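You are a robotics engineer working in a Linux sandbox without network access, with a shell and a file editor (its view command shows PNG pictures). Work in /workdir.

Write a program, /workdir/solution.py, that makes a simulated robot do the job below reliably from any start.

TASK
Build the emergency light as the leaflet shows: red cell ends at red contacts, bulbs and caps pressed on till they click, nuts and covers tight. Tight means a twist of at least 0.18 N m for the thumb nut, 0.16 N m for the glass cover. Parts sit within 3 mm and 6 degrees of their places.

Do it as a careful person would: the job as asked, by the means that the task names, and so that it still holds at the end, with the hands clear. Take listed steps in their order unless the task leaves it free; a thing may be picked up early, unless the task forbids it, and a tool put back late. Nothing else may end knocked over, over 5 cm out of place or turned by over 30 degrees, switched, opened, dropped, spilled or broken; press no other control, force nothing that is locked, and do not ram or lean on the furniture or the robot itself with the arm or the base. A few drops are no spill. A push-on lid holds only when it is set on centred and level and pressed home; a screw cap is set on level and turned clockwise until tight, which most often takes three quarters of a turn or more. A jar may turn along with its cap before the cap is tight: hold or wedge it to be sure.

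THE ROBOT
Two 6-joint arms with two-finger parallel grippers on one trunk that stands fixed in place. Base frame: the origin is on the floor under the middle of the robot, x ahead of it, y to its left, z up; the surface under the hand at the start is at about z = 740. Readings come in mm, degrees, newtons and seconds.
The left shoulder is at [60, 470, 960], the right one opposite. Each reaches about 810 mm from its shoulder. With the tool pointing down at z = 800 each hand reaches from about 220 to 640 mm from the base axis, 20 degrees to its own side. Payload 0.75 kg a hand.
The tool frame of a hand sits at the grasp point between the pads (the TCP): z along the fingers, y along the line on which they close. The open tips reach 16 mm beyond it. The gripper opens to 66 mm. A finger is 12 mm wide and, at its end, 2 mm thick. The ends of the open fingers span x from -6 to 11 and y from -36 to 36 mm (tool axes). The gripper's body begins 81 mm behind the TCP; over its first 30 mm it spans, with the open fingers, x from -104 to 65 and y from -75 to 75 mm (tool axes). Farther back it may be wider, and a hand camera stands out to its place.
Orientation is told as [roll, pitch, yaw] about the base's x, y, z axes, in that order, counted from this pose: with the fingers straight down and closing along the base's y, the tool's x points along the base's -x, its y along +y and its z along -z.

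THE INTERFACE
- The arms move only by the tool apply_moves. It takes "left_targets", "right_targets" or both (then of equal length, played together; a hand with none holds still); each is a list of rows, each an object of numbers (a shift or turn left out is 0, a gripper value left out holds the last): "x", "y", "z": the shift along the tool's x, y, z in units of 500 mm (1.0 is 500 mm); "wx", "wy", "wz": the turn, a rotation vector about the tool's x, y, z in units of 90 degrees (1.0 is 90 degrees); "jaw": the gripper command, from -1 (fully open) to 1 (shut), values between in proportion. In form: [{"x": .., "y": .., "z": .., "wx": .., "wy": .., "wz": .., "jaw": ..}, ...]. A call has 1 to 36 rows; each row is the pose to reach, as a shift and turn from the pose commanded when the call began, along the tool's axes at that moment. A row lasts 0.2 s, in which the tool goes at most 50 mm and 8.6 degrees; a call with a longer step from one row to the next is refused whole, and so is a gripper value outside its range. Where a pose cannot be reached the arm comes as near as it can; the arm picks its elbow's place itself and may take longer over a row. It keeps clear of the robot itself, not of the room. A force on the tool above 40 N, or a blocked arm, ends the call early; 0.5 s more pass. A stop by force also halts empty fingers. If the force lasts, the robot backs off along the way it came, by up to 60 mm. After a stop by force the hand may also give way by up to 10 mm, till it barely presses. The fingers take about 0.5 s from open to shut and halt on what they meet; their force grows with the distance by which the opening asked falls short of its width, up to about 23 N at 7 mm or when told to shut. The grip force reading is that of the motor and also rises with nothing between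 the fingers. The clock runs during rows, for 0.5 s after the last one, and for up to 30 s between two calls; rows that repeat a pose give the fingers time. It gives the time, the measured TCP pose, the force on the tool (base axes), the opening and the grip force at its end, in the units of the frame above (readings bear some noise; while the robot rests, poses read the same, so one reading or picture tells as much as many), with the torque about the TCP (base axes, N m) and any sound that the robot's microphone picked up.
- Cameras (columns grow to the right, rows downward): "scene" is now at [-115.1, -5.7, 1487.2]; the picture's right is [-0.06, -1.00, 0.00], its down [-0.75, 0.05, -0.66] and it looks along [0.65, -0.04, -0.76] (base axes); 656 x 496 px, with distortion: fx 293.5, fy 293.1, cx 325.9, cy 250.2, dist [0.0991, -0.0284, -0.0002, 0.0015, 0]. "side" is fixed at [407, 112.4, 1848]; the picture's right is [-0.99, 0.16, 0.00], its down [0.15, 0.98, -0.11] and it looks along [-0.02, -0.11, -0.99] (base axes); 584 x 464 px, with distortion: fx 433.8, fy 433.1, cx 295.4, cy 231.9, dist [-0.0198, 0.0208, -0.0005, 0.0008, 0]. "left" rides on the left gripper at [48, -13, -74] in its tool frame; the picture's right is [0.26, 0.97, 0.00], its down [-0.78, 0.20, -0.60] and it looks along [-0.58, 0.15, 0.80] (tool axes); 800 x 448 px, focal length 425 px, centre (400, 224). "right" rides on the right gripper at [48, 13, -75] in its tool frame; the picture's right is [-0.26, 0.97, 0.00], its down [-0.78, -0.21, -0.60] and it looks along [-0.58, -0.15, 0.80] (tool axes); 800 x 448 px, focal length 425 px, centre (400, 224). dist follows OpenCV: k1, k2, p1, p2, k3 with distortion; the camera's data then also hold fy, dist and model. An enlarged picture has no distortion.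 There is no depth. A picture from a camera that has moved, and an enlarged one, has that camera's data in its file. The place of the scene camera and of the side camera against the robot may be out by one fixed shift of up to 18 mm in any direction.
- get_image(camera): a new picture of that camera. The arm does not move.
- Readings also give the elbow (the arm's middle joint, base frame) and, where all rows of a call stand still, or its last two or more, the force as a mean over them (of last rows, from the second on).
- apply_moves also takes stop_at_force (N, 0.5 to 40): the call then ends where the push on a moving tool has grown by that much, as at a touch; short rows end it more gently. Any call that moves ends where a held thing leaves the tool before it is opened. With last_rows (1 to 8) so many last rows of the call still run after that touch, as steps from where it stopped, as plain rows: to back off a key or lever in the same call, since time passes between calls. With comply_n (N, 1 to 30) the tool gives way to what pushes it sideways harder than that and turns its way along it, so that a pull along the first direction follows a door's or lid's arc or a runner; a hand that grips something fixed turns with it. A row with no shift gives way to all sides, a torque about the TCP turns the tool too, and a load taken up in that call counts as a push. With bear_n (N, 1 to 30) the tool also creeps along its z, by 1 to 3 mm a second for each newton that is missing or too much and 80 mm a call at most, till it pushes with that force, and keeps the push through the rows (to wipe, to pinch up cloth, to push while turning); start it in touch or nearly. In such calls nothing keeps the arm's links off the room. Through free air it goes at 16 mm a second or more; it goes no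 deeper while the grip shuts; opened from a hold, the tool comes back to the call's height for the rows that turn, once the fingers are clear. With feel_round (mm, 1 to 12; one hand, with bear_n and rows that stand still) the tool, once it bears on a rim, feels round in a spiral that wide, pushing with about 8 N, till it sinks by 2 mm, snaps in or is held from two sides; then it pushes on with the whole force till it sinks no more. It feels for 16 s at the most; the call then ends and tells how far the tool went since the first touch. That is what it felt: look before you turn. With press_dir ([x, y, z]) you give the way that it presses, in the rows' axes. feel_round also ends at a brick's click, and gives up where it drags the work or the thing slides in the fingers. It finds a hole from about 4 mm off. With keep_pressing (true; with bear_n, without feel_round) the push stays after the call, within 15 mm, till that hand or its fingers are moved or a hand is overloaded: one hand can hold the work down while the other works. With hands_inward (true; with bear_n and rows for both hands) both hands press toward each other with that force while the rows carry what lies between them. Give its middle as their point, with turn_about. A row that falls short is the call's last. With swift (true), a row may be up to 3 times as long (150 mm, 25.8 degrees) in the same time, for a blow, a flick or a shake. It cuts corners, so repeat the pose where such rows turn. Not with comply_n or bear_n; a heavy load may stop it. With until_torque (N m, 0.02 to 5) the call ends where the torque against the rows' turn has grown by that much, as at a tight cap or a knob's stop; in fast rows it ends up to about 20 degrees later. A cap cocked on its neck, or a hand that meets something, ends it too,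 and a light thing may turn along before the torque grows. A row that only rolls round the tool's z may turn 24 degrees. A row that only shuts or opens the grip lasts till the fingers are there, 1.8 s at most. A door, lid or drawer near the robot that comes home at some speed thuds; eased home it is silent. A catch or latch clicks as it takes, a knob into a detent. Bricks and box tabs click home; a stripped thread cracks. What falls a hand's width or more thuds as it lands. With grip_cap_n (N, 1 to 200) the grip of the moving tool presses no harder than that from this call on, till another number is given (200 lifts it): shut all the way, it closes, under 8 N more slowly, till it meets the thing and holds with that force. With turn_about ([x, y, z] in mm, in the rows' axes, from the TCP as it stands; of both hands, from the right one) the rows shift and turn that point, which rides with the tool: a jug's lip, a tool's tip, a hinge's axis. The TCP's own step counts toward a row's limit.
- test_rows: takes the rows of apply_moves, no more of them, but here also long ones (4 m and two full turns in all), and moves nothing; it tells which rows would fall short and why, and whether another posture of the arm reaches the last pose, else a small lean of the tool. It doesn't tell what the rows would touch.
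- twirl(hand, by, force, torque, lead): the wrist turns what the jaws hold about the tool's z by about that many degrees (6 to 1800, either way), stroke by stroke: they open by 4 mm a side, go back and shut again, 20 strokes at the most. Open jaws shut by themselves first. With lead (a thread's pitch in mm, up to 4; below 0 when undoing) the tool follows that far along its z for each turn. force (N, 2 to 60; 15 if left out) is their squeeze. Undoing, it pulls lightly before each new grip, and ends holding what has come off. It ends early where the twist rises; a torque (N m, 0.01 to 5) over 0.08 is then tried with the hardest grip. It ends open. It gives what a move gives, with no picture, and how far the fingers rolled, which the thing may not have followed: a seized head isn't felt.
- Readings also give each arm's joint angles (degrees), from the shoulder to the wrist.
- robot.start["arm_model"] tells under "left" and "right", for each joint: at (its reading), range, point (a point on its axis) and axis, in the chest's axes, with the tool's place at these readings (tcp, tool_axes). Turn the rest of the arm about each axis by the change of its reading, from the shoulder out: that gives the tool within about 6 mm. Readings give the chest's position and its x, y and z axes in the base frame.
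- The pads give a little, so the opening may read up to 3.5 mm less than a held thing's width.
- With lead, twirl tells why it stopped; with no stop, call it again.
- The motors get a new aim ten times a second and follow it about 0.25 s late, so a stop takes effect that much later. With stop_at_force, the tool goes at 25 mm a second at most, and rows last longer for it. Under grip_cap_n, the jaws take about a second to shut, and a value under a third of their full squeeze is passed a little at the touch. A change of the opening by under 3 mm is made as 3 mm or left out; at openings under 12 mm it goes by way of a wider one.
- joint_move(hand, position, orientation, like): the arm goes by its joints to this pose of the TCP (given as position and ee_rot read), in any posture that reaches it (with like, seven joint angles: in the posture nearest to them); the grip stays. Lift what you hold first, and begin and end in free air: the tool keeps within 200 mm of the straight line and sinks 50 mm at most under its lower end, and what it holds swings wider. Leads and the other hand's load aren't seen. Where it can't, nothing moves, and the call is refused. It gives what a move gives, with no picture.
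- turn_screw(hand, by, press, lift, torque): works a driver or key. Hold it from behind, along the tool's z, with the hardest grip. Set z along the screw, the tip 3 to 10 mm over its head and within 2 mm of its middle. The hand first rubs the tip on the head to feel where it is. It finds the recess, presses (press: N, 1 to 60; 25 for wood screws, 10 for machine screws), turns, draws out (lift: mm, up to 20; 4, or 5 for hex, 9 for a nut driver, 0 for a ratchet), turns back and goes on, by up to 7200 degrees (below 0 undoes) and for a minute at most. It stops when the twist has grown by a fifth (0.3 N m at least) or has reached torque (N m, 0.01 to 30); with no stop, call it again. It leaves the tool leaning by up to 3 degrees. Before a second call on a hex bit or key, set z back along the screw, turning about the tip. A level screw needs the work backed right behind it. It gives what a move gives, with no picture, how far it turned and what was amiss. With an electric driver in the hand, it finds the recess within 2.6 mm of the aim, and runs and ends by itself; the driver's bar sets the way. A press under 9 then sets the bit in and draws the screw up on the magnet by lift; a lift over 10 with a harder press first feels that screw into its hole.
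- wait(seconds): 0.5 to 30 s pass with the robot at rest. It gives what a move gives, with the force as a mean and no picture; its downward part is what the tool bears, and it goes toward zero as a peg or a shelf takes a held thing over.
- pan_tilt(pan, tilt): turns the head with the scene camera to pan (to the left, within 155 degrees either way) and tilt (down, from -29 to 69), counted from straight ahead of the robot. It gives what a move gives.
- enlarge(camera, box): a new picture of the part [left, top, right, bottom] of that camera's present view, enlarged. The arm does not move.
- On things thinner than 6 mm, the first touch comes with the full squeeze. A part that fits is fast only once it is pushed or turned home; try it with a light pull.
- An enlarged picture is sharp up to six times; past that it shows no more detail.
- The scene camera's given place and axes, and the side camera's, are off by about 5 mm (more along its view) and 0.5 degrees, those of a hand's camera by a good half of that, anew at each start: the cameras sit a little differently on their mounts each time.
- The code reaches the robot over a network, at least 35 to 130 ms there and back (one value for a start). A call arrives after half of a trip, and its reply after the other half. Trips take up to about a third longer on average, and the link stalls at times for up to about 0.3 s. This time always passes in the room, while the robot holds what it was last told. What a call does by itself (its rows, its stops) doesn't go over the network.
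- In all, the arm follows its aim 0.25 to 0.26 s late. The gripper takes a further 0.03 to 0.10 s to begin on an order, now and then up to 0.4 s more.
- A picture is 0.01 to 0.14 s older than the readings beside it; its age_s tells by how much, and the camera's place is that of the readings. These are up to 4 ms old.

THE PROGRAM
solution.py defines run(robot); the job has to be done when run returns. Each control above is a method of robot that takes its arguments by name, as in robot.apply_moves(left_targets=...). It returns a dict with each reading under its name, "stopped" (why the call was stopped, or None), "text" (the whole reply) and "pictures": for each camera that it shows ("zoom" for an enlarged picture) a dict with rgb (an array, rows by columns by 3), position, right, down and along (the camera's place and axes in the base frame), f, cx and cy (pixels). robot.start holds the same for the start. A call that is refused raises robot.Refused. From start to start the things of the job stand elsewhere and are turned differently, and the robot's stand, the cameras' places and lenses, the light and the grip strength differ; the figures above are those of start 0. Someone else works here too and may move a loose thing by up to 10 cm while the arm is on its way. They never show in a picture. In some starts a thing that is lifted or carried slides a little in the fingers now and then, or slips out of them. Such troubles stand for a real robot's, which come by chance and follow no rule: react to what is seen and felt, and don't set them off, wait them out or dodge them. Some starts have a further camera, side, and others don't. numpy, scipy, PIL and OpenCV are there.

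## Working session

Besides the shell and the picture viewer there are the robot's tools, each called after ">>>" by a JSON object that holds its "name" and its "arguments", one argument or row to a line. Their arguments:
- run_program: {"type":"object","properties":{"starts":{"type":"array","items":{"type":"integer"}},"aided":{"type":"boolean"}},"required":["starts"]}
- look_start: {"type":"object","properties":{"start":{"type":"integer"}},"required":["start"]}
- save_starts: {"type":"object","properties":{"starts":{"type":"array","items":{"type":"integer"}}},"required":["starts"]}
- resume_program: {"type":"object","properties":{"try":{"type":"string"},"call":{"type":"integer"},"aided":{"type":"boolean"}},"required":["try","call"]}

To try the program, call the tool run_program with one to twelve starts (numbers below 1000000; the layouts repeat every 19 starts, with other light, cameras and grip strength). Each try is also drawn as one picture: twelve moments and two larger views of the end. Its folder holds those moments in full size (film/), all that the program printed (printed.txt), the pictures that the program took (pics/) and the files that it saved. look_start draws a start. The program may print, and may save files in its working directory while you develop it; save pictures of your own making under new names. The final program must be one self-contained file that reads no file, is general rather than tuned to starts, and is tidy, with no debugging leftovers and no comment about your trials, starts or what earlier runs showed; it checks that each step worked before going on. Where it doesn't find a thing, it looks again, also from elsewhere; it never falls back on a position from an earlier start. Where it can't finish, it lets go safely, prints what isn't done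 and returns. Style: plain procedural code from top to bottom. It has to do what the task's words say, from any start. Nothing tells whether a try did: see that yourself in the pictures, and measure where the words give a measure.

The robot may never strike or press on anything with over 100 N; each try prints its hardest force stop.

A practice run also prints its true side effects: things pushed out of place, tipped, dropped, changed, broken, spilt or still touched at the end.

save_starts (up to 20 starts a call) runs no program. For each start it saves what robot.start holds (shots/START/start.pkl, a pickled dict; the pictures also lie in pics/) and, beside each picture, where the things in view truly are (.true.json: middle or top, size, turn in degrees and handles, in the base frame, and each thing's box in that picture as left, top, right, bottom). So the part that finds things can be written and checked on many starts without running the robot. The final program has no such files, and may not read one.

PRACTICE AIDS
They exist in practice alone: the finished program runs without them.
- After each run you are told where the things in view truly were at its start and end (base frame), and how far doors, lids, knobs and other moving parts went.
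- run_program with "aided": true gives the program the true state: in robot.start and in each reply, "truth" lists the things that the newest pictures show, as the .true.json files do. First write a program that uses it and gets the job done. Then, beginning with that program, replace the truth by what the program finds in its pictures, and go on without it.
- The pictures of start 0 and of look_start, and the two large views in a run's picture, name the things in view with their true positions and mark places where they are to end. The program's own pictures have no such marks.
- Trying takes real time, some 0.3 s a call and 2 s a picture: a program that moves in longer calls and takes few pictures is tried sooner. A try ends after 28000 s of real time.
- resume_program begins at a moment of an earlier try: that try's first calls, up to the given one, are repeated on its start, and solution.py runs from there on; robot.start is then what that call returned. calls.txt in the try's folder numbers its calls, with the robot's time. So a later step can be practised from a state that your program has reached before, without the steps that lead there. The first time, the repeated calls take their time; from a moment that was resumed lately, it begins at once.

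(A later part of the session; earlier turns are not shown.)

```bash
cd /workdir; ls; ls dev; wc -l dev/p*.py solution.py; ls runs | tail -20
```

```text
dev
dev_027
mont.py
pics
runs
shots
solution.py
start0
v
v.png
all0.py
all1.py
base0.py
dv.py
e1.py
e10.py
e11.py
e12.py
e13.py
e14.py
e15.py
e16.py
e17.py
e18.py
e19.py
e2.py
e20.py
e21.py
e3.py
e4.py
e5.py
e6.py
e7.py
e8.py
e9.py
ed.py
full.py
h5.py
harness.py
jl.py
kin.py
mk.sh
models0.py
mv.py
nt.sh
p1_robot.py
p2_vision.py
p3_shapes.py
p4_find.py
p5_room.py
p6_calib.py
p7_plan.py
p8_handle.py
p9_job.py
pv.py
sh.py
t1.py
t10.py
t11.py
t12.py
t13.py
t14.py
t15.py
t16.py
t17.py
t18.py
t19.py
t2.py
t20.py
t21.py
t22.py
t23.py
t24.py
t25.py
t26.py
t27.py
t28.py
t29.py
t3.py
t30.py
t31.py
t32.py
t33.py
t34.py
t4.py
t5.py
t6.py
t7.py
t8.py
t9.py
tw.sh
vis.py
   319 dev/p1_robot.py
   231 dev/p2_vision.py
    70 dev/p3_shapes.py
   166 dev/p4_find.py
   140 dev/p5_room.py
   171 dev/p6_calib.py
   238 dev/p7_plan.py
   319 dev/p8_handle.py
   135 dev/p9_job.py
     7 dev/pv.py
  1844 solution.py
  3640 total
024_start18
025_start18
026_start18
027_start0
027_start1
027_start2
027_start5
028_start1
029_start0
029_start25
030_start0
031_start0
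032_start0
033_start0
034_start22
034_start25
034_start27
034_start28
034_start30
034_start39
```

```bash
cd /workdir; cat dev/mk.sh; cat dev/nt.sh; cat dev/ed.py; cat dev/p1.py
```

```text
cd /workdir; cat dev/p[0-9]_*.py dev/harness.py dev/$1.py > solution.py; python -m pyflakes solution.py 2>/dev/null | head; python -c "import ast;ast.parse(open('/workdir/solution.py').read())"
# compact notes: sh dev/nt.sh RUNDIR [from to]
awk -v a=${2:-0} -v b=${3:-99999} '$1>=a && $1<=b' /workdir/runs/$1/notes.txt | grep -v ' sight \|in hand 0.[5-9]\|work 0.[7-9]\|route\|hover .* 0.[6-9]\|closed\|CHECK\|misfits\|survey\|stroke' | cut -d' ' -f1,3- | cut -c1-150
def sub(f,a,b):
    f='/workdir/dev/'+[g for g in __import__('os').listdir('/workdir/dev') if g.startswith(f+'_') or g==f][0]
    s=open(f).read(); assert s.count(a)==1,(f,a,s.count(a)); open(f,'w').write(s.replace(a,b))
def cut(f,a,b,new):
    f='/workdir/dev/'+[g for g in __import__('os').listdir('/workdir/dev') if g.startswith(f+'_') or g==f][0]
    s=open(f).read(); assert s.count(a)==1,(f,a,s.count(a)); i=s.index(a); j=s.index(b,i) if b else len(s); open(f,'w').write(s[:i]+new+s[j:])cat: dev/p1.py: No such file or directory
```

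```bash
cd /workdir; cat dev/p1_robot.py dev/p2_vision.py
```

```text
from itertools import islice

import cv2
import numpy as np
from scipy.optimize import least_squares
from scipy.spatial.transform import Rotation as Rot

# ---------------------------------------------------------------- poses and kinematics

HANDS = ('left', 'right')
SIDE = {'left': 1.0, 'right': -1.0}
SHOULDER = {hand: np.array([60.0, 470.0 * SIDE[hand], 960.0]) for hand in HANDS}
UPPER_ARM, FOREARM, PALM, ELBOW_BEND = 305.83, 300.05, 199.7, 11.22
TABLE_Z = 740.0
UP = np.array([0.0, 0.0, 1.0])
FINGERS_DOWN = np.diag([-1.0, 1.0, -1.0])

world = {}
arms = {hand: {} for hand in HANDS}


class Trouble(Exception):
    """A step has not worked."""


def turn(x=0.0, y=0.0, z=0.0):
    """The rotation matrix of a rotation vector in degrees."""
    return cv2.Rodrigues(np.radians([float(x), float(y), float(z)]))[0]


def turn_of(R):
    return Rot.from_matrix(R).as_rotvec(degrees=True)


def frame(R=np.eye(3), p=(0, 0, 0)):
    T = np.eye(4)
    T[:3, :3], T[:3, 3] = R, p
    return T


def level(x, y, z, yaw=0.0):
    return frame(turn(z=yaw), (x, y, z))


def heading(T):
    return np.degrees(np.arctan2(T[1, 0] - T[0, 1], T[0, 0] + T[1, 1]))


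def inverse(T):
    return frame(T[:3, :3].T, -T[:3, :3].T @ T[:3, 3])


def carry(T, points):
    return np.asarray(points, float) @ T[:3, :3].T + T[:3, 3]


def nudged(T, change):
    """A pose shifted (mm) and turned (degrees) along and about the base's axes."""
    return frame(turn(*change[3:]) @ T[:3, :3], T[:3, 3] + change[:3])


def shifted(T, shift):
    return frame(T[:3, :3], T[:3, 3] + shift)


def gap_between(T, other):
    """The change that nudges the other pose into T."""
    return np.r_[T[:3, 3] - other[:3, 3], turn_of(T[:3, :3] @ other[:3, :3].T)]


def forward(hand, q):
    s = SIDE[hand]
    swing = turn(z=-s * q[0])
    upper, fore = swing @ turn(y=q[1] + ELBOW_BEND), swing @ turn(y=q[1] + q[2])
    R = fore @ turn(z=-s * q[3]) @ turn(y=q[4]) @ turn(z=-s * q[5])
    return frame(R, SHOULDER[hand] + upper[:, 2] * UPPER_ARM + fore[:, 2] * FOREARM + R[:, 2] * PALM)


def backward(hand, T):
    s = SIDE[hand]
    wrist = T[:3, 3] - T[:3, 2] * PALM - SHOULDER[hand]
    bend = np.arccos(np.clip((wrist @ wrist - UPPER_ARM ** 2 - FOREARM ** 2) / (2 * UPPER_ARM * FOREARM), -1, 1))
    swing = np.arctan2(wrist[1], wrist[0])
    lean = np.arctan2(np.hypot(*wrist[:2]), wrist[2]) - np.arctan2(FOREARM * np.sin(bend), UPPER_ARM + FOREARM * np.cos(bend))
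    M = (turn(z=np.degrees(swing)) @ turn(y=np.degrees(lean + bend))).T @ T[:3, :3]
    q = [-s * swing, lean, bend, -s * np.arctan2(M[1, 2], M[0, 2]), np.arccos(np.clip(M[2, 2], -1, 1)), -s * np.arctan2(M[2, 1], -M[2, 0])]
    return np.degrees(q) + (0, -ELBOW_BEND, ELBOW_BEND, 0, 0, 0)


def levers(hand, q, point=(0, 0, 0)):
    """How a point that rides with the tool shifts and turns for one degree of each joint."""
    ride = frame(p=point)
    return np.array([gap_between(forward(hand, q + 0.01 * e) @ ride, forward(hand, q) @ ride) / 0.01 for e in np.eye(6)]).T


def true_pose(hand, q, trim=None):
    """Where the tool truly is at these joint readings. The trim holds six joint offsets and a shift of the shoulder."""
    trim = arms[hand]['trim'] if trim is None else trim
    return shifted(forward(hand, q + trim[:6]), trim[6:9])


def camera_mount(hand, trim=None):
    trim = arms[hand]['trim'] if trim is None else trim
    return nudged(arms[hand]['mount'], trim[9:])


def joints_for(hand, T):
    trim = arms[hand]['trim']
    return backward(hand, shifted(T, -trim[6:9])) - trim[:6]


def reachable(hand, T):
    q = joints_for(hand, T)
    return bool((q > (-100, -40, 30, -85, 12, -168)).all() and (q < (100, 69, 160, 85, 120, 168)).all())


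# ---------------------------------------------------------------- moving the arms

STIFFNESS = np.array([0.75, 4.6, 4.0, 1.36, 0.65, 0.18])  # N m for each degree that a joint stays off its aim


def ask(control, **arguments):
    reply = getattr(world['robot'], control)(**arguments)
    if 'left_position' in reply:
        take_reading(reply)
    return reply


def take_reading(reply):
    """Notes the joint readings, made finer by the reading of the tool's pose, and any click."""
    world['reading'] = reply
    world['clicks'] += 'snap' in str(reply.get('heard'))
    weight = np.array([0.5, 0.5, 0.5, 1, 1, 1])
    for hand in HANDS:
        q = np.delete(reply[hand + '_joint angles'], 2)
        J = levers(hand, q) * weight[:, None]
        arms[hand]['q'] = q + np.linalg.solve(J.T @ J + np.eye(6), J.T @ (gap_between(read_pose(hand), forward(hand, q)) * weight))


def read_pose(hand):
    angles = world['reading'][hand + '_ee_rot']
    return frame(Rot.from_euler('xyz', angles, degrees=True).as_matrix() @ FINGERS_DOWN, world['reading'][hand + '_position'])


def joints(hand):
    return arms[hand]['q']


def tool(hand):
    return true_pose(hand, joints(hand))


def opening(hand):
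    return world['reading'][hand + '_finger_gap']


def play_of(hand, q):
    """By how much each joint stays off its aim when it turns up and when it turns down: sag, less or plus friction."""
    outward = forward(hand, q)[:3, 2] @ turn(z=-SIDE[hand] * q[0])[:, 0]
    elbow_load = np.sin(np.radians(q[1] + q[2])) + 0.4 * outward
    shoulder_load = np.sin(np.radians(q[1] + ELBOW_BEND)) + 0.7 * elbow_load
    return (np.array([-0.15, 0.2 * shoulder_load, 0.0, -0.1, -0.24, -0.15]),
            np.array([0.15, 1.4 * shoulder_load, 0.9 * elbow_load, 0.1, 0.16, 0.15]))


def resting_aim(hand):
    """The aim under which no joint is about to slip either way."""
    return joints(hand) - np.mean(play_of(hand, joints(hand)), 0)


def infer_aim(hand, before):
    """In free air a joint rests within its play, and at its edge if it has just turned. That keeps the noted aim true."""
    q = joints(hand)
    rising, falling = play_of(hand, q)
    lag = np.clip(q - arms[hand]['aim'], rising, falling)
    moved = np.clip((np.abs(q - before) - 0.1) / 0.4, 0, 0.8)
    arms[hand]['aim'] = q - lag - (np.where(q > before, rising, falling) - lag) * moved


def send(hand, rows, aim, gap=None, **options):
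    """Plays rows that end at the given aim; gives the reply."""
    if gap is not None:
        rows = [dict(row, jaw=float(np.clip(1 - gap / 33, -1, 1))) for row in rows]
    reply = ask('apply_moves', **{hand + '_targets': rows}, **options)
    astray = reply['stopped'] or 'out of reach' in reply['text'] or 'bear_n' in options
    arms[hand]['aim'] = joints(hand) if astray else np.array(aim)
    if 'left the tool' in str(reply['stopped']):
        raise Trouble(f'something has slipped out of the {hand} hand')
    return reply


def play(hand, path, gap=None, **options):
    """Sends the arm's aim through a list of joint angles."""
    steps = [inverse(forward(hand, arms[hand]['aim'])) @ forward(hand, q) for q in path]
    rows = [dict(zip(('x', 'y', 'z', 'wx', 'wy', 'wz'), np.r_[T[:3, 3] / 500, turn_of(T[:3, :3]) / 90].tolist())) for T in steps]
    return send(hand, rows, path[-1], gap, **options)


def joint_path(hand, last, stride):
    """Even steps from the present aim to another one, the last of them twice."""
    first = arms[hand]['aim']
    count = rows_needed(hand, first, last, stride)
    return [first + (last - first) * (i + 1) / count for i in range(count)] + [last]


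def rows_needed(hand, first, last, stride):
    poses = [forward(hand, first + (last - first) * s) for s in np.linspace(0, 1, 9)]
    steps = np.array([gap_between(a, b) for a, b in zip(poses, poses[1:])])
    return int(8 * max(np.linalg.norm(steps[:, :3], axis=1).max() / stride, np.linalg.norm(steps[:, 3:], axis=1).max() / 8)) + 1


def stagger(hand, goal, gap):
    """Turns shoulder and elbow by turns, the one that lifts the hand first, so that their friction doesn't add up."""
    first = joints(hand)
    count = int(np.abs(goal - first)[1:3].max() / 2.5) + 1
    step = (goal - first) / count
    lead = 1 if step[1] < step[2] else 2
    for i in range(count):
        for joint, q in ((lead, first + step * i + (np.eye(6)[lead] - np.eye(6)[4]) * step[lead]), (3 - lead, first + step * (i + 1))):
            lag = np.where(np.where(np.isin(range(6), (1, 2)), step[joint], step) > 0, *play_of(hand, q))
            if play(hand, joint_path(hand, q - lag, 10), gap)['stopped']:
                raise Trouble(f'the {hand} hand was stopped')


def follow(hand, path, goal, gap):
    """Plays a path. The friction of a stretched arm can pass for a push and stop it; then it goes on more gently."""
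    for i in range(0, len(path), 36):
        if play(hand, path[i:i + 36], gap)['stopped']:
            note('STOP', joints(hand), goal, np.array(world['reading'][hand + '_wrist_force']))
            return stagger(hand, goal, gap)


def travel(hand, T, gap=None):
    """A long move through free air, joint by joint."""
    goal, before = joints_for(hand, T), joints(hand)
    follow(hand, joint_path(hand, goal - np.where(goal > before, *play_of(hand, goal)), 42), goal, gap)
    infer_aim(hand, before)


def slide(hand, T, gap=None, stride=20.0, free=True):
    """A short straight move that takes up the play of each joint as it goes. Unless free, it may end in touch."""
    before = now = joints(hand)
    start = tool(hand)
    change = gap_between(T, start)
    count = min(int(max(np.linalg.norm(change[:3]) / stride, np.linalg.norm(change[3:]) / 5)) + 1, 35)
    path, lag = [], now - arms[hand]['aim']
    for i in range(count):
        q = joints_for(hand, nudged(start, change * (i + 1) / count))
        lag = lag + (np.where(q > now, *play_of(hand, q)) - lag) * np.clip(np.abs(q - now) / 0.15, 0, 0.9)
        path.append(q - lag)
        now = q
    follow(hand, path + path[-1:], now, gap)
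    if free:
        infer_aim(hand, before)


def settle(hand, T, within, tries):
    """Corrects the tool's place until the readings say that it is there."""
    for _ in range(tries):
        if np.linalg.norm(gap_between(T, tool(hand)) * (1, 1, 0.6, 1, 1, 1)) < within:
            return
        slide(hand, T)


def lead(hand, q, point, force):
    """By how much each joint's aim has to be set off for a point of the tool to push with that force."""
    return force @ np.degrees(levers(hand, q + arms[hand]['trim'][:6], point)[:3]) / 1000 / STIFFNESS


def tow(hand, T):
    """Drags the held thing over the table, taking some of its weight. While it lags the pull grows, up to a limit."""
    pull, way = 5.0, gap_between(T, tool(hand))[:2]
    for _ in range(45):
        before, miss = tool(hand), gap_between(T, tool(hand))[:3] * (1, 1, 0)
        distance = np.linalg.norm(miss)
        if miss[:2] @ way < 6 * np.linalg.norm(way) or pull > 13:
            return
        q = joints_for(hand, shifted(T, -miss * max(1 - 10 / distance, 0)))
        aim = q - np.where(q > joints(hand), *play_of(hand, q)) + lead(hand, q, (0, 0, 0), pull * miss / distance + 3 * UP)
        stopped = play(hand, joint_path(hand, aim, 15))['stopped']
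        note('tow', miss, pull, np.array(world['reading'][hand + '_wrist_force']), gap_between(tool(hand), T)[2:], bool(stopped))
        pull += np.clip((8 - np.linalg.norm(gap_between(tool(hand), before)[:2])) / 5, -1.5, 1.5)


def bear_down(hand, q, point, force):
    """Presses straight down from a posture with a point of the tool."""
    rising, falling = play_of(hand, q)
    aim = q - np.where(np.isin(range(6), (1, 2)), rising, (rising + falling) / 2) + lead(hand, q, point, -force * UP)
    play(hand, joint_path(hand, aim, 6) + [aim])


def relax(hand):
    play(hand, joint_path(hand, resting_aim(hand), 15))


def roll(hand, by, step, sink=0.0, **options):
    """Rolls the tool clockwise by so many degrees, while it sinks along its axis."""
    shares = np.linspace(0, 1, int(abs(by) / step) + 2)[1:]
    aim = backward(hand, forward(hand, arms[hand]['aim']) @ frame(p=sink * UP)) - np.eye(6)[5] * SIDE[hand] * by
    return send(hand, [dict(wz=by * share / 90, z=sink * share / 500) for share in shares.tolist()], aim, **options)


def set_jaws(hand, gap):
    play(hand, [arms[hand]['aim']] * 3, gap)
    return opening(hand)


def wake(robot):
    """Reads how the cameras sit on the hands; they are trimmed later."""
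    world.update(robot=robot, scene=robot.start['pictures']['scene'], scene_shift=np.zeros(3), things=[], clicks=0, slides=[], misses=[])
    take_reading(robot.start)
    for hand in HANDS:
        picture = robot.start['pictures'][hand]
        arms[hand].update(trim=np.zeros(15), mount=inverse(read_pose(hand)) @ camera_pose(picture), aim=resting_aim(hand), held=None)


def camera_pose(picture):
    axes = np.c_[picture['right'], picture['down'], picture['along']]
    return frame(Rot.from_matrix(axes).as_matrix(), picture['position'])


# ---------------------------------------------------------------- fitting shapes to pictures

# Materials, with their usual colours on a face that looks up and on one that looks sideways.
TABLE, ORANGE, FLOOR, BLACK, RED, GREEN, BLUE, STEEL, BRASS, WHITE, YELLOW, GLASS, MIRROR, SHADE, HIDDEN = range(15)
COLOURS = np.array([
    [(75, 130, 175), (60, 105, 145)], [(225, 165, 55), (150, 98, 30)], [(175, 175, 172), (120, 120, 118)],
    [(42, 42, 42), (24, 24, 26)], [(205, 48, 42), (150, 32, 28)], [(50, 160, 65), (35, 115, 45)],
    [(48, 72, 175), (22, 38, 105)], [(200, 200, 205), (120, 115, 110)], [(225, 185, 70), (105, 95, 30)],
    [(215, 215, 210), (150, 152, 152)], [(215, 195, 50), (150, 135, 35)], [(75, 88, 85), (60, 70, 68)],
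    [(70, 115, 160), (70, 115, 160)], [(40, 50, 60), (40, 55, 72)], [(30, 30, 30), (30, 30, 30)]], np.float32)


def box(material, x, y, z0, z1, half_x, half_y):
    return (0, x, y, z0, z1, half_x, half_y, material)


def tube(material, x, y, z0, z1, outer, inner=0.0):
    return (1, x, y, z0, z1, outer, inner, material)


def features(rgb):
    """Brightness and two hues, such that exposure shifts only the first."""
    c = np.log(np.asarray(rgb, np.float32) + 14)
    return np.stack([c.mean(-1) * 0.8, c[..., 0] - c[..., 1], c[..., 1] - c[..., 2]], -1)


def table_gain(rgb):
    """How bright a picture is, and how it is tinged, judged by the blue table top."""
    small = rgb[::4, ::4].reshape(-1, 3).astype(float) + 1
    red, green, blue = small.T
    table = small[(blue > 70) & (blue > 1.12 * green) & (green > 1.2 * red) & (blue < 1.75 * green) & (green < 2.6 * red)]
    if len(table) < 150:
        return np.ones(3)
    gain = np.median(table[table[:, 1] >= np.percentile(table[:, 1], 30)], 0) / COLOURS[TABLE, 0]
    return gain[1] * (gain / gain[1]) ** 0.5


def make_view(rgb, T, f, centre, gain=None):
    """A picture with its camera and the tints that the materials have in its light."""
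    gain = table_gain(rgb) if gain is None else gain
    return dict(T=T, f=f, c=np.array(centre, float), rgb=rgb, tint=features(rgb), gain=gain,
                tints=features(np.minimum(COLOURS * gain, 252)), blind=[], margin=5, plain=0.0)


def project(view, points):
    local = carry(inverse(view['T']), points)
    return local[..., :2] / np.maximum(local[..., 2:], 1.0) * view['f'] + view['c']


def rays(view, pixels):
    flat = (np.asarray(pixels, float) - view['c']) / view['f']
    return np.concatenate([flat, np.ones(flat.shape[:-1] + (1,))], -1) @ view['T'][:3, :3].T


def on_level(view, pixels, z):
    """The points at height z that the pixels show."""
    D, eye = rays(view, pixels), view['T'][:3, 3]
    return eye + D * (z - eye[2]) / np.minimum(D[..., 2:], -0.05)


def cast(view, things, pixels):
    """What the given pixels show of things = [(solids, pose)]: depth, material, side face or not, thing."""
    D0 = rays(view, pixels)
    depth = np.full(len(D0), np.inf)
    material, side, owner = np.full(len(D0), TABLE), np.zeros(len(D0), int), np.full(len(D0), -1)
    for number, (solids, T) in enumerate(things):
        eye, D = carry(inverse(T), view['T'][:3, 3]), D0 @ T[:3, :3] + 1e-12
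        flat = D[:, 0] ** 2 + D[:, 1] ** 2
        for is_round, x, y, z0, z1, a, b, stuff in solids:
            ox, oy = eye[0] - x, eye[1] - y
            ta, tb = (z0 - eye[2]) / D[:, 2], (z1 - eye[2]) / D[:, 2]
            cap_in, cap_out = np.minimum(ta, tb), np.maximum(ta, tb)
            if is_round:
                mid = -(ox * D[:, 0] + oy * D[:, 1]) / flat
                miss = ox * ox + oy * oy - mid * mid * flat
                half = np.sqrt(np.maximum(a * a - miss, 0) / flat)
                wall_in, wall_out = mid - half, mid + half
            else:
                cx, cy = -ox / D[:, 0], -oy / D[:, 1]
                hx, hy = a / np.abs(D[:, 0]), b / np.abs(D[:, 1])
                wall_in, wall_out = np.maximum(cx - hx, cy - hy), np.minimum(cx + hx, cy + hy)
            t, out = np.maximum(cap_in, wall_in), np.minimum(cap_out, wall_out)
            if is_round and b > 0:
                half = np.sqrt(np.maximum(b * b - miss, 0) / flat)
                t = np.where(np.abs(t - mid) < half, mid + half, t)
            hit = (t < out) & (t > 0) & (t < depth)
            depth[hit], material[hit], owner[hit] = t[hit], int(stuff), number
            side[hit] = t[hit] > cap_in[hit]
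    for hull in view['blind']:
        edge = np.roll(hull, -1, 0) - hull
        offset = pixels[:, None, :] - hull
        inside = (edge[:, 0] * offset[..., 1] - edge[:, 1] * offset[..., 0] > -view['margin'] * np.linalg.norm(edge, axis=1)).all(1)
        material[inside] = HIDDEN
    height, width = view['tint'].shape[:2]
    material[(pixels < 2).any(1) | (pixels[:, 0] > width - 3) | (pixels[:, 1] > height - 3)] = HIDDEN
    return depth, material, side, owner


def outline(solids, eye, step):
    """Points on the edges and round silhouettes of the solids, with their tangents."""
    points, tangents, recipe = [], [], []
    def line(a, b, k):
        a, b = np.array(a, float), np.array(b, float)
        n = int(np.linalg.norm(b - a) / step + 0.6)
        if n:
            points.append(a + np.outer((np.arange(n) + 0.5) / n, b - a))
            tangents.append(np.tile((b - a) / np.linalg.norm(b - a), (n, 1)))
            recipe.append(np.full(n, k))
    for k, (is_round, x, y, z0, z1, a, b, _) in enumerate(solids):
        levels = (z0, z1) if z1 - z0 > 0.3 else (z1,)
        if is_round:
            for radius in (a, b) if b > 0 else (a,):
                n = max(10, int(6.3 * radius / step))
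                c, s = np.cos(np.arange(n) * 2 * np.pi / n), np.sin(np.arange(n) * 2 * np.pi / n)
                for z in levels:
                    points.append(np.c_[x + radius * c, y + radius * s, np.full(n, z)])
                    tangents.append(np.c_[-s, c, np.zeros(n)])
                    recipe.append(np.full(n, k))
            away = np.hypot(eye[0] - x, eye[1] - y)
            for sign in (-1, 1) if away > a else ():
                angle = np.arctan2(eye[1] - y, eye[0] - x) + sign * np.arccos(a / away)
                px, py = x + a * np.cos(angle), y + a * np.sin(angle)
                line((px, py, z0), (px, py, z1), k)
        else:
            corners = [(x - a, y - b), (x + a, y - b), (x + a, y + b), (x - a, y + b)]
            for first, second in zip(corners, corners[1:] + corners[:1]):
                line(first + (z0,), first + (z1,), k)
                for z in levels:
                    line(first + (z,), second + (z,), k)
    return np.concatenate(points), np.concatenate(tangents), np.concatenate(recipe)


def visible_edges(view, solids, T, others, spacing=6.0):
    """The edge points of a thing that the view shows, their normals in the picture and the colours on their two sides."""
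    eye = carry(inverse(T), view['T'][:3, 3])
    points, tangents, recipe = outline(solids, eye, spacing * np.linalg.norm(eye) / view['f'])
    pixels = project(view, carry(T, points))
    keep = ((pixels > 0) & (pixels < view['tint'].shape[1::-1])).all(1)
    points, tangents, pixels, recipe = points[keep], tangents[keep], pixels[keep], recipe[keep]
    along = project(view, carry(T, points + 0.1 * tangents)) - pixels
    normals = along[:, ::-1] * (1, -1) / (np.linalg.norm(along, axis=1)[:, None] + 1e-9)
    probes = np.concatenate([pixels + d * normals for d in (-0.15, 0.15, -2.0, 2.0)])
    depth, material, side, _ = (a.reshape(4, -1) for a in cast(view, [(solids, T)] + list(others), probes))
    own = carry(inverse(view['T']), carry(T, points))[:, 2]
    slack = 1.0 + 3.5 * solids[recipe, 0] * np.abs(tangents[:, 2])
    keep = (np.abs(depth[:2] - own).min(0) < slack) & (depth[:2].min(0) > own - slack) & (material != HIDDEN).all(0)
    keep &= (material[0] != material[1]) & (material[:2] == material[2:]).all(0)
    keep &= np.linalg.norm(along, axis=1) > 0.03 * view['f'] / own
    return points[keep], normals[keep], view['tints'][material[2], side[2]][keep], view['tints'][material[3], side[3]][keep], recipe[keep]


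def sample(image, pixels):
    return cv2.remap(image, pixels.astype(np.float32), None, cv2.INTER_LINEAR, borderMode=cv2.BORDER_REPLICATE)


def edge_strength(before, after, tint_a, tint_b):
    """From 0 to 1: how much the colours on two sides of a place look like the edge between two tints.

    Shadows and glints upset brightness, so a clear change of hue counts by itself too.
    """
    best = 0
    for weight in np.float32([(1, 1, 1), (0.12, 1, 1)]):
        wanted, step = (tint_b - tint_a) * weight, (after - before) * weight
        size = np.maximum(np.linalg.norm(wanted, axis=-1), 0.25)
        rise = np.maximum((step * wanted).sum(-1), 0) / size
        best = np.maximum(best, np.tanh(rise / size * 1.6) * (rise / (np.linalg.norm(step, axis=-1) + 0.03)) ** 2)
    stray = (((before - tint_a) * (0.5, 1, 1)) ** 2 + ((after - tint_b) * (0.5, 1, 1)) ** 2).sum(-1)
    return best * np.exp(-stray * 0.9)


def find_edges(view, pixels, normals, tint_a, tint_b, reach):
    """Looks across each expected edge for the real one; gives its offset in pixels and its strength."""
    offsets = np.arange(-reach - 3, reach + 3.1, 0.5)
    along = normals[:, None, ::-1] * (1, -1)
    line = pixels[:, None] + normals[:, None] * offsets[:, None]
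    strip = sum(sample(view['rgb'], line + d * along).astype(np.float32) for d in (-1.2, 0, 1.2)) / 3
    tint = features(strip)
    strength = edge_strength(tint[:, :-8], tint[:, 8:], tint_a[:, None], tint_b[:, None])
    strength = np.maximum(strength, view['plain'] * np.tanh(((tint[:, 8:] - tint[:, :-8]) ** 2).sum(-1) / 0.1))
    slope = np.linalg.norm(strip[:, 6:-2] - strip[:, 2:-6], axis=-1)
    offsets = offsets[4:-4]
    peak = (slope[:, 1:-1] >= slope[:, :-2]) & (slope[:, 1:-1] > slope[:, 2:])
    score = peak * strength[:, 1:-1] * np.exp(-0.5 * (offsets[1:-1] / (1.3 * reach)) ** 2)
    row, best = np.arange(len(pixels)), score.argmax(1) + 1
    low, top, high = slope[row, best - 1], slope[row, best], slope[row, best + 1]
    shift = np.clip(0.5 * (high - low) / np.maximum(2 * top - low - high, 1e-6), -0.5, 0.5)
    return offsets[best] + 0.5 * shift, strength[row, best] * peak[row, best - 1]


def shift_search(view, solids, T, others, reach, stride, most=200):
    """Slides the expected edges over the picture, up to reach pixels; gives the best match and the pose for it."""
    points, normals, tint_a, tint_b, _ = visible_edges(view, solids, T, others, 4.0)
    if len(points) < 8:
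        return 0.0, T
    pick = np.linspace(0, len(points) - 1, min(len(points), most)).astype(int)
    pixels, gap = project(view, carry(T, points[pick])), normals[pick] * (0.8 + 0.6 * stride)
    line = np.arange(-reach, reach + 0.1, stride)
    shifts = np.stack(np.meshgrid(line, line), -1).reshape(-1, 1, 2)
    before, after = sample(view['tint'], pixels - gap + shifts), sample(view['tint'], pixels + gap + shifts)
    score = edge_strength(before, after, tint_a[pick], tint_b[pick]).mean(1)
    middle = carry(T, points[pick].mean(0))
    moved = on_level(view, project(view, middle) + shifts[score.argmax(), 0], middle[2])
    return float(score.max()), shifted(T, moved - middle)


def fit(views, solids, T, others=(), spread=(20, 20, 20, 5, 5, 5), reaches=(12, 6, 3), prior=None, spacing=5.0):
    """Moves a shape till its edges lie on those in the views; gives the pose, the share of edges found and how well they fix it."""
    prior, spread = T if prior is None else prior, np.array(spread, float)
    for reach in reaches:
        found = []
        for view in views:
            points, normals, tint_a, tint_b, _ = visible_edges(view, solids, T, others, spacing)
            if len(points):
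                pixels = project(view, carry(T, points))
                offset, strength = find_edges(view, pixels, normals, tint_a, tint_b, reach)
                found.append((view, points, normals, (pixels * normals).sum(1) + offset, strength))
        if sum(len(f[1]) for f in found) < 12:
            return prior, 0.0, np.zeros((6, 6))
        strength = np.concatenate([f[4] for f in found])

        def misfit(pose):
            return np.concatenate([(project(v, carry(pose, p)) * n).sum(1) - at for v, p, n, at, _ in found])
        for scale in np.geomspace(reach * 0.6, max(0.7, reach * 0.15), 5):
            miss = misfit(T)
            J = np.stack([(misfit(nudged(T, 0.01 * e)) - miss) / 0.01 for e in np.eye(6)], 1)
            weight = strength / (1 + (miss / scale) ** 2) ** 2 / (3 * scale) ** 2
            firmness = J.T * weight @ J
            T = nudged(T, -np.linalg.solve(firmness + np.diag(spread ** -2), J.T * weight @ miss + gap_between(T, prior) / spread ** 2))
    return T, float(np.sum((np.abs(misfit(T)) < 1.5) & (strength > 0.15)) / (len(strength) + 4)), firmness
```

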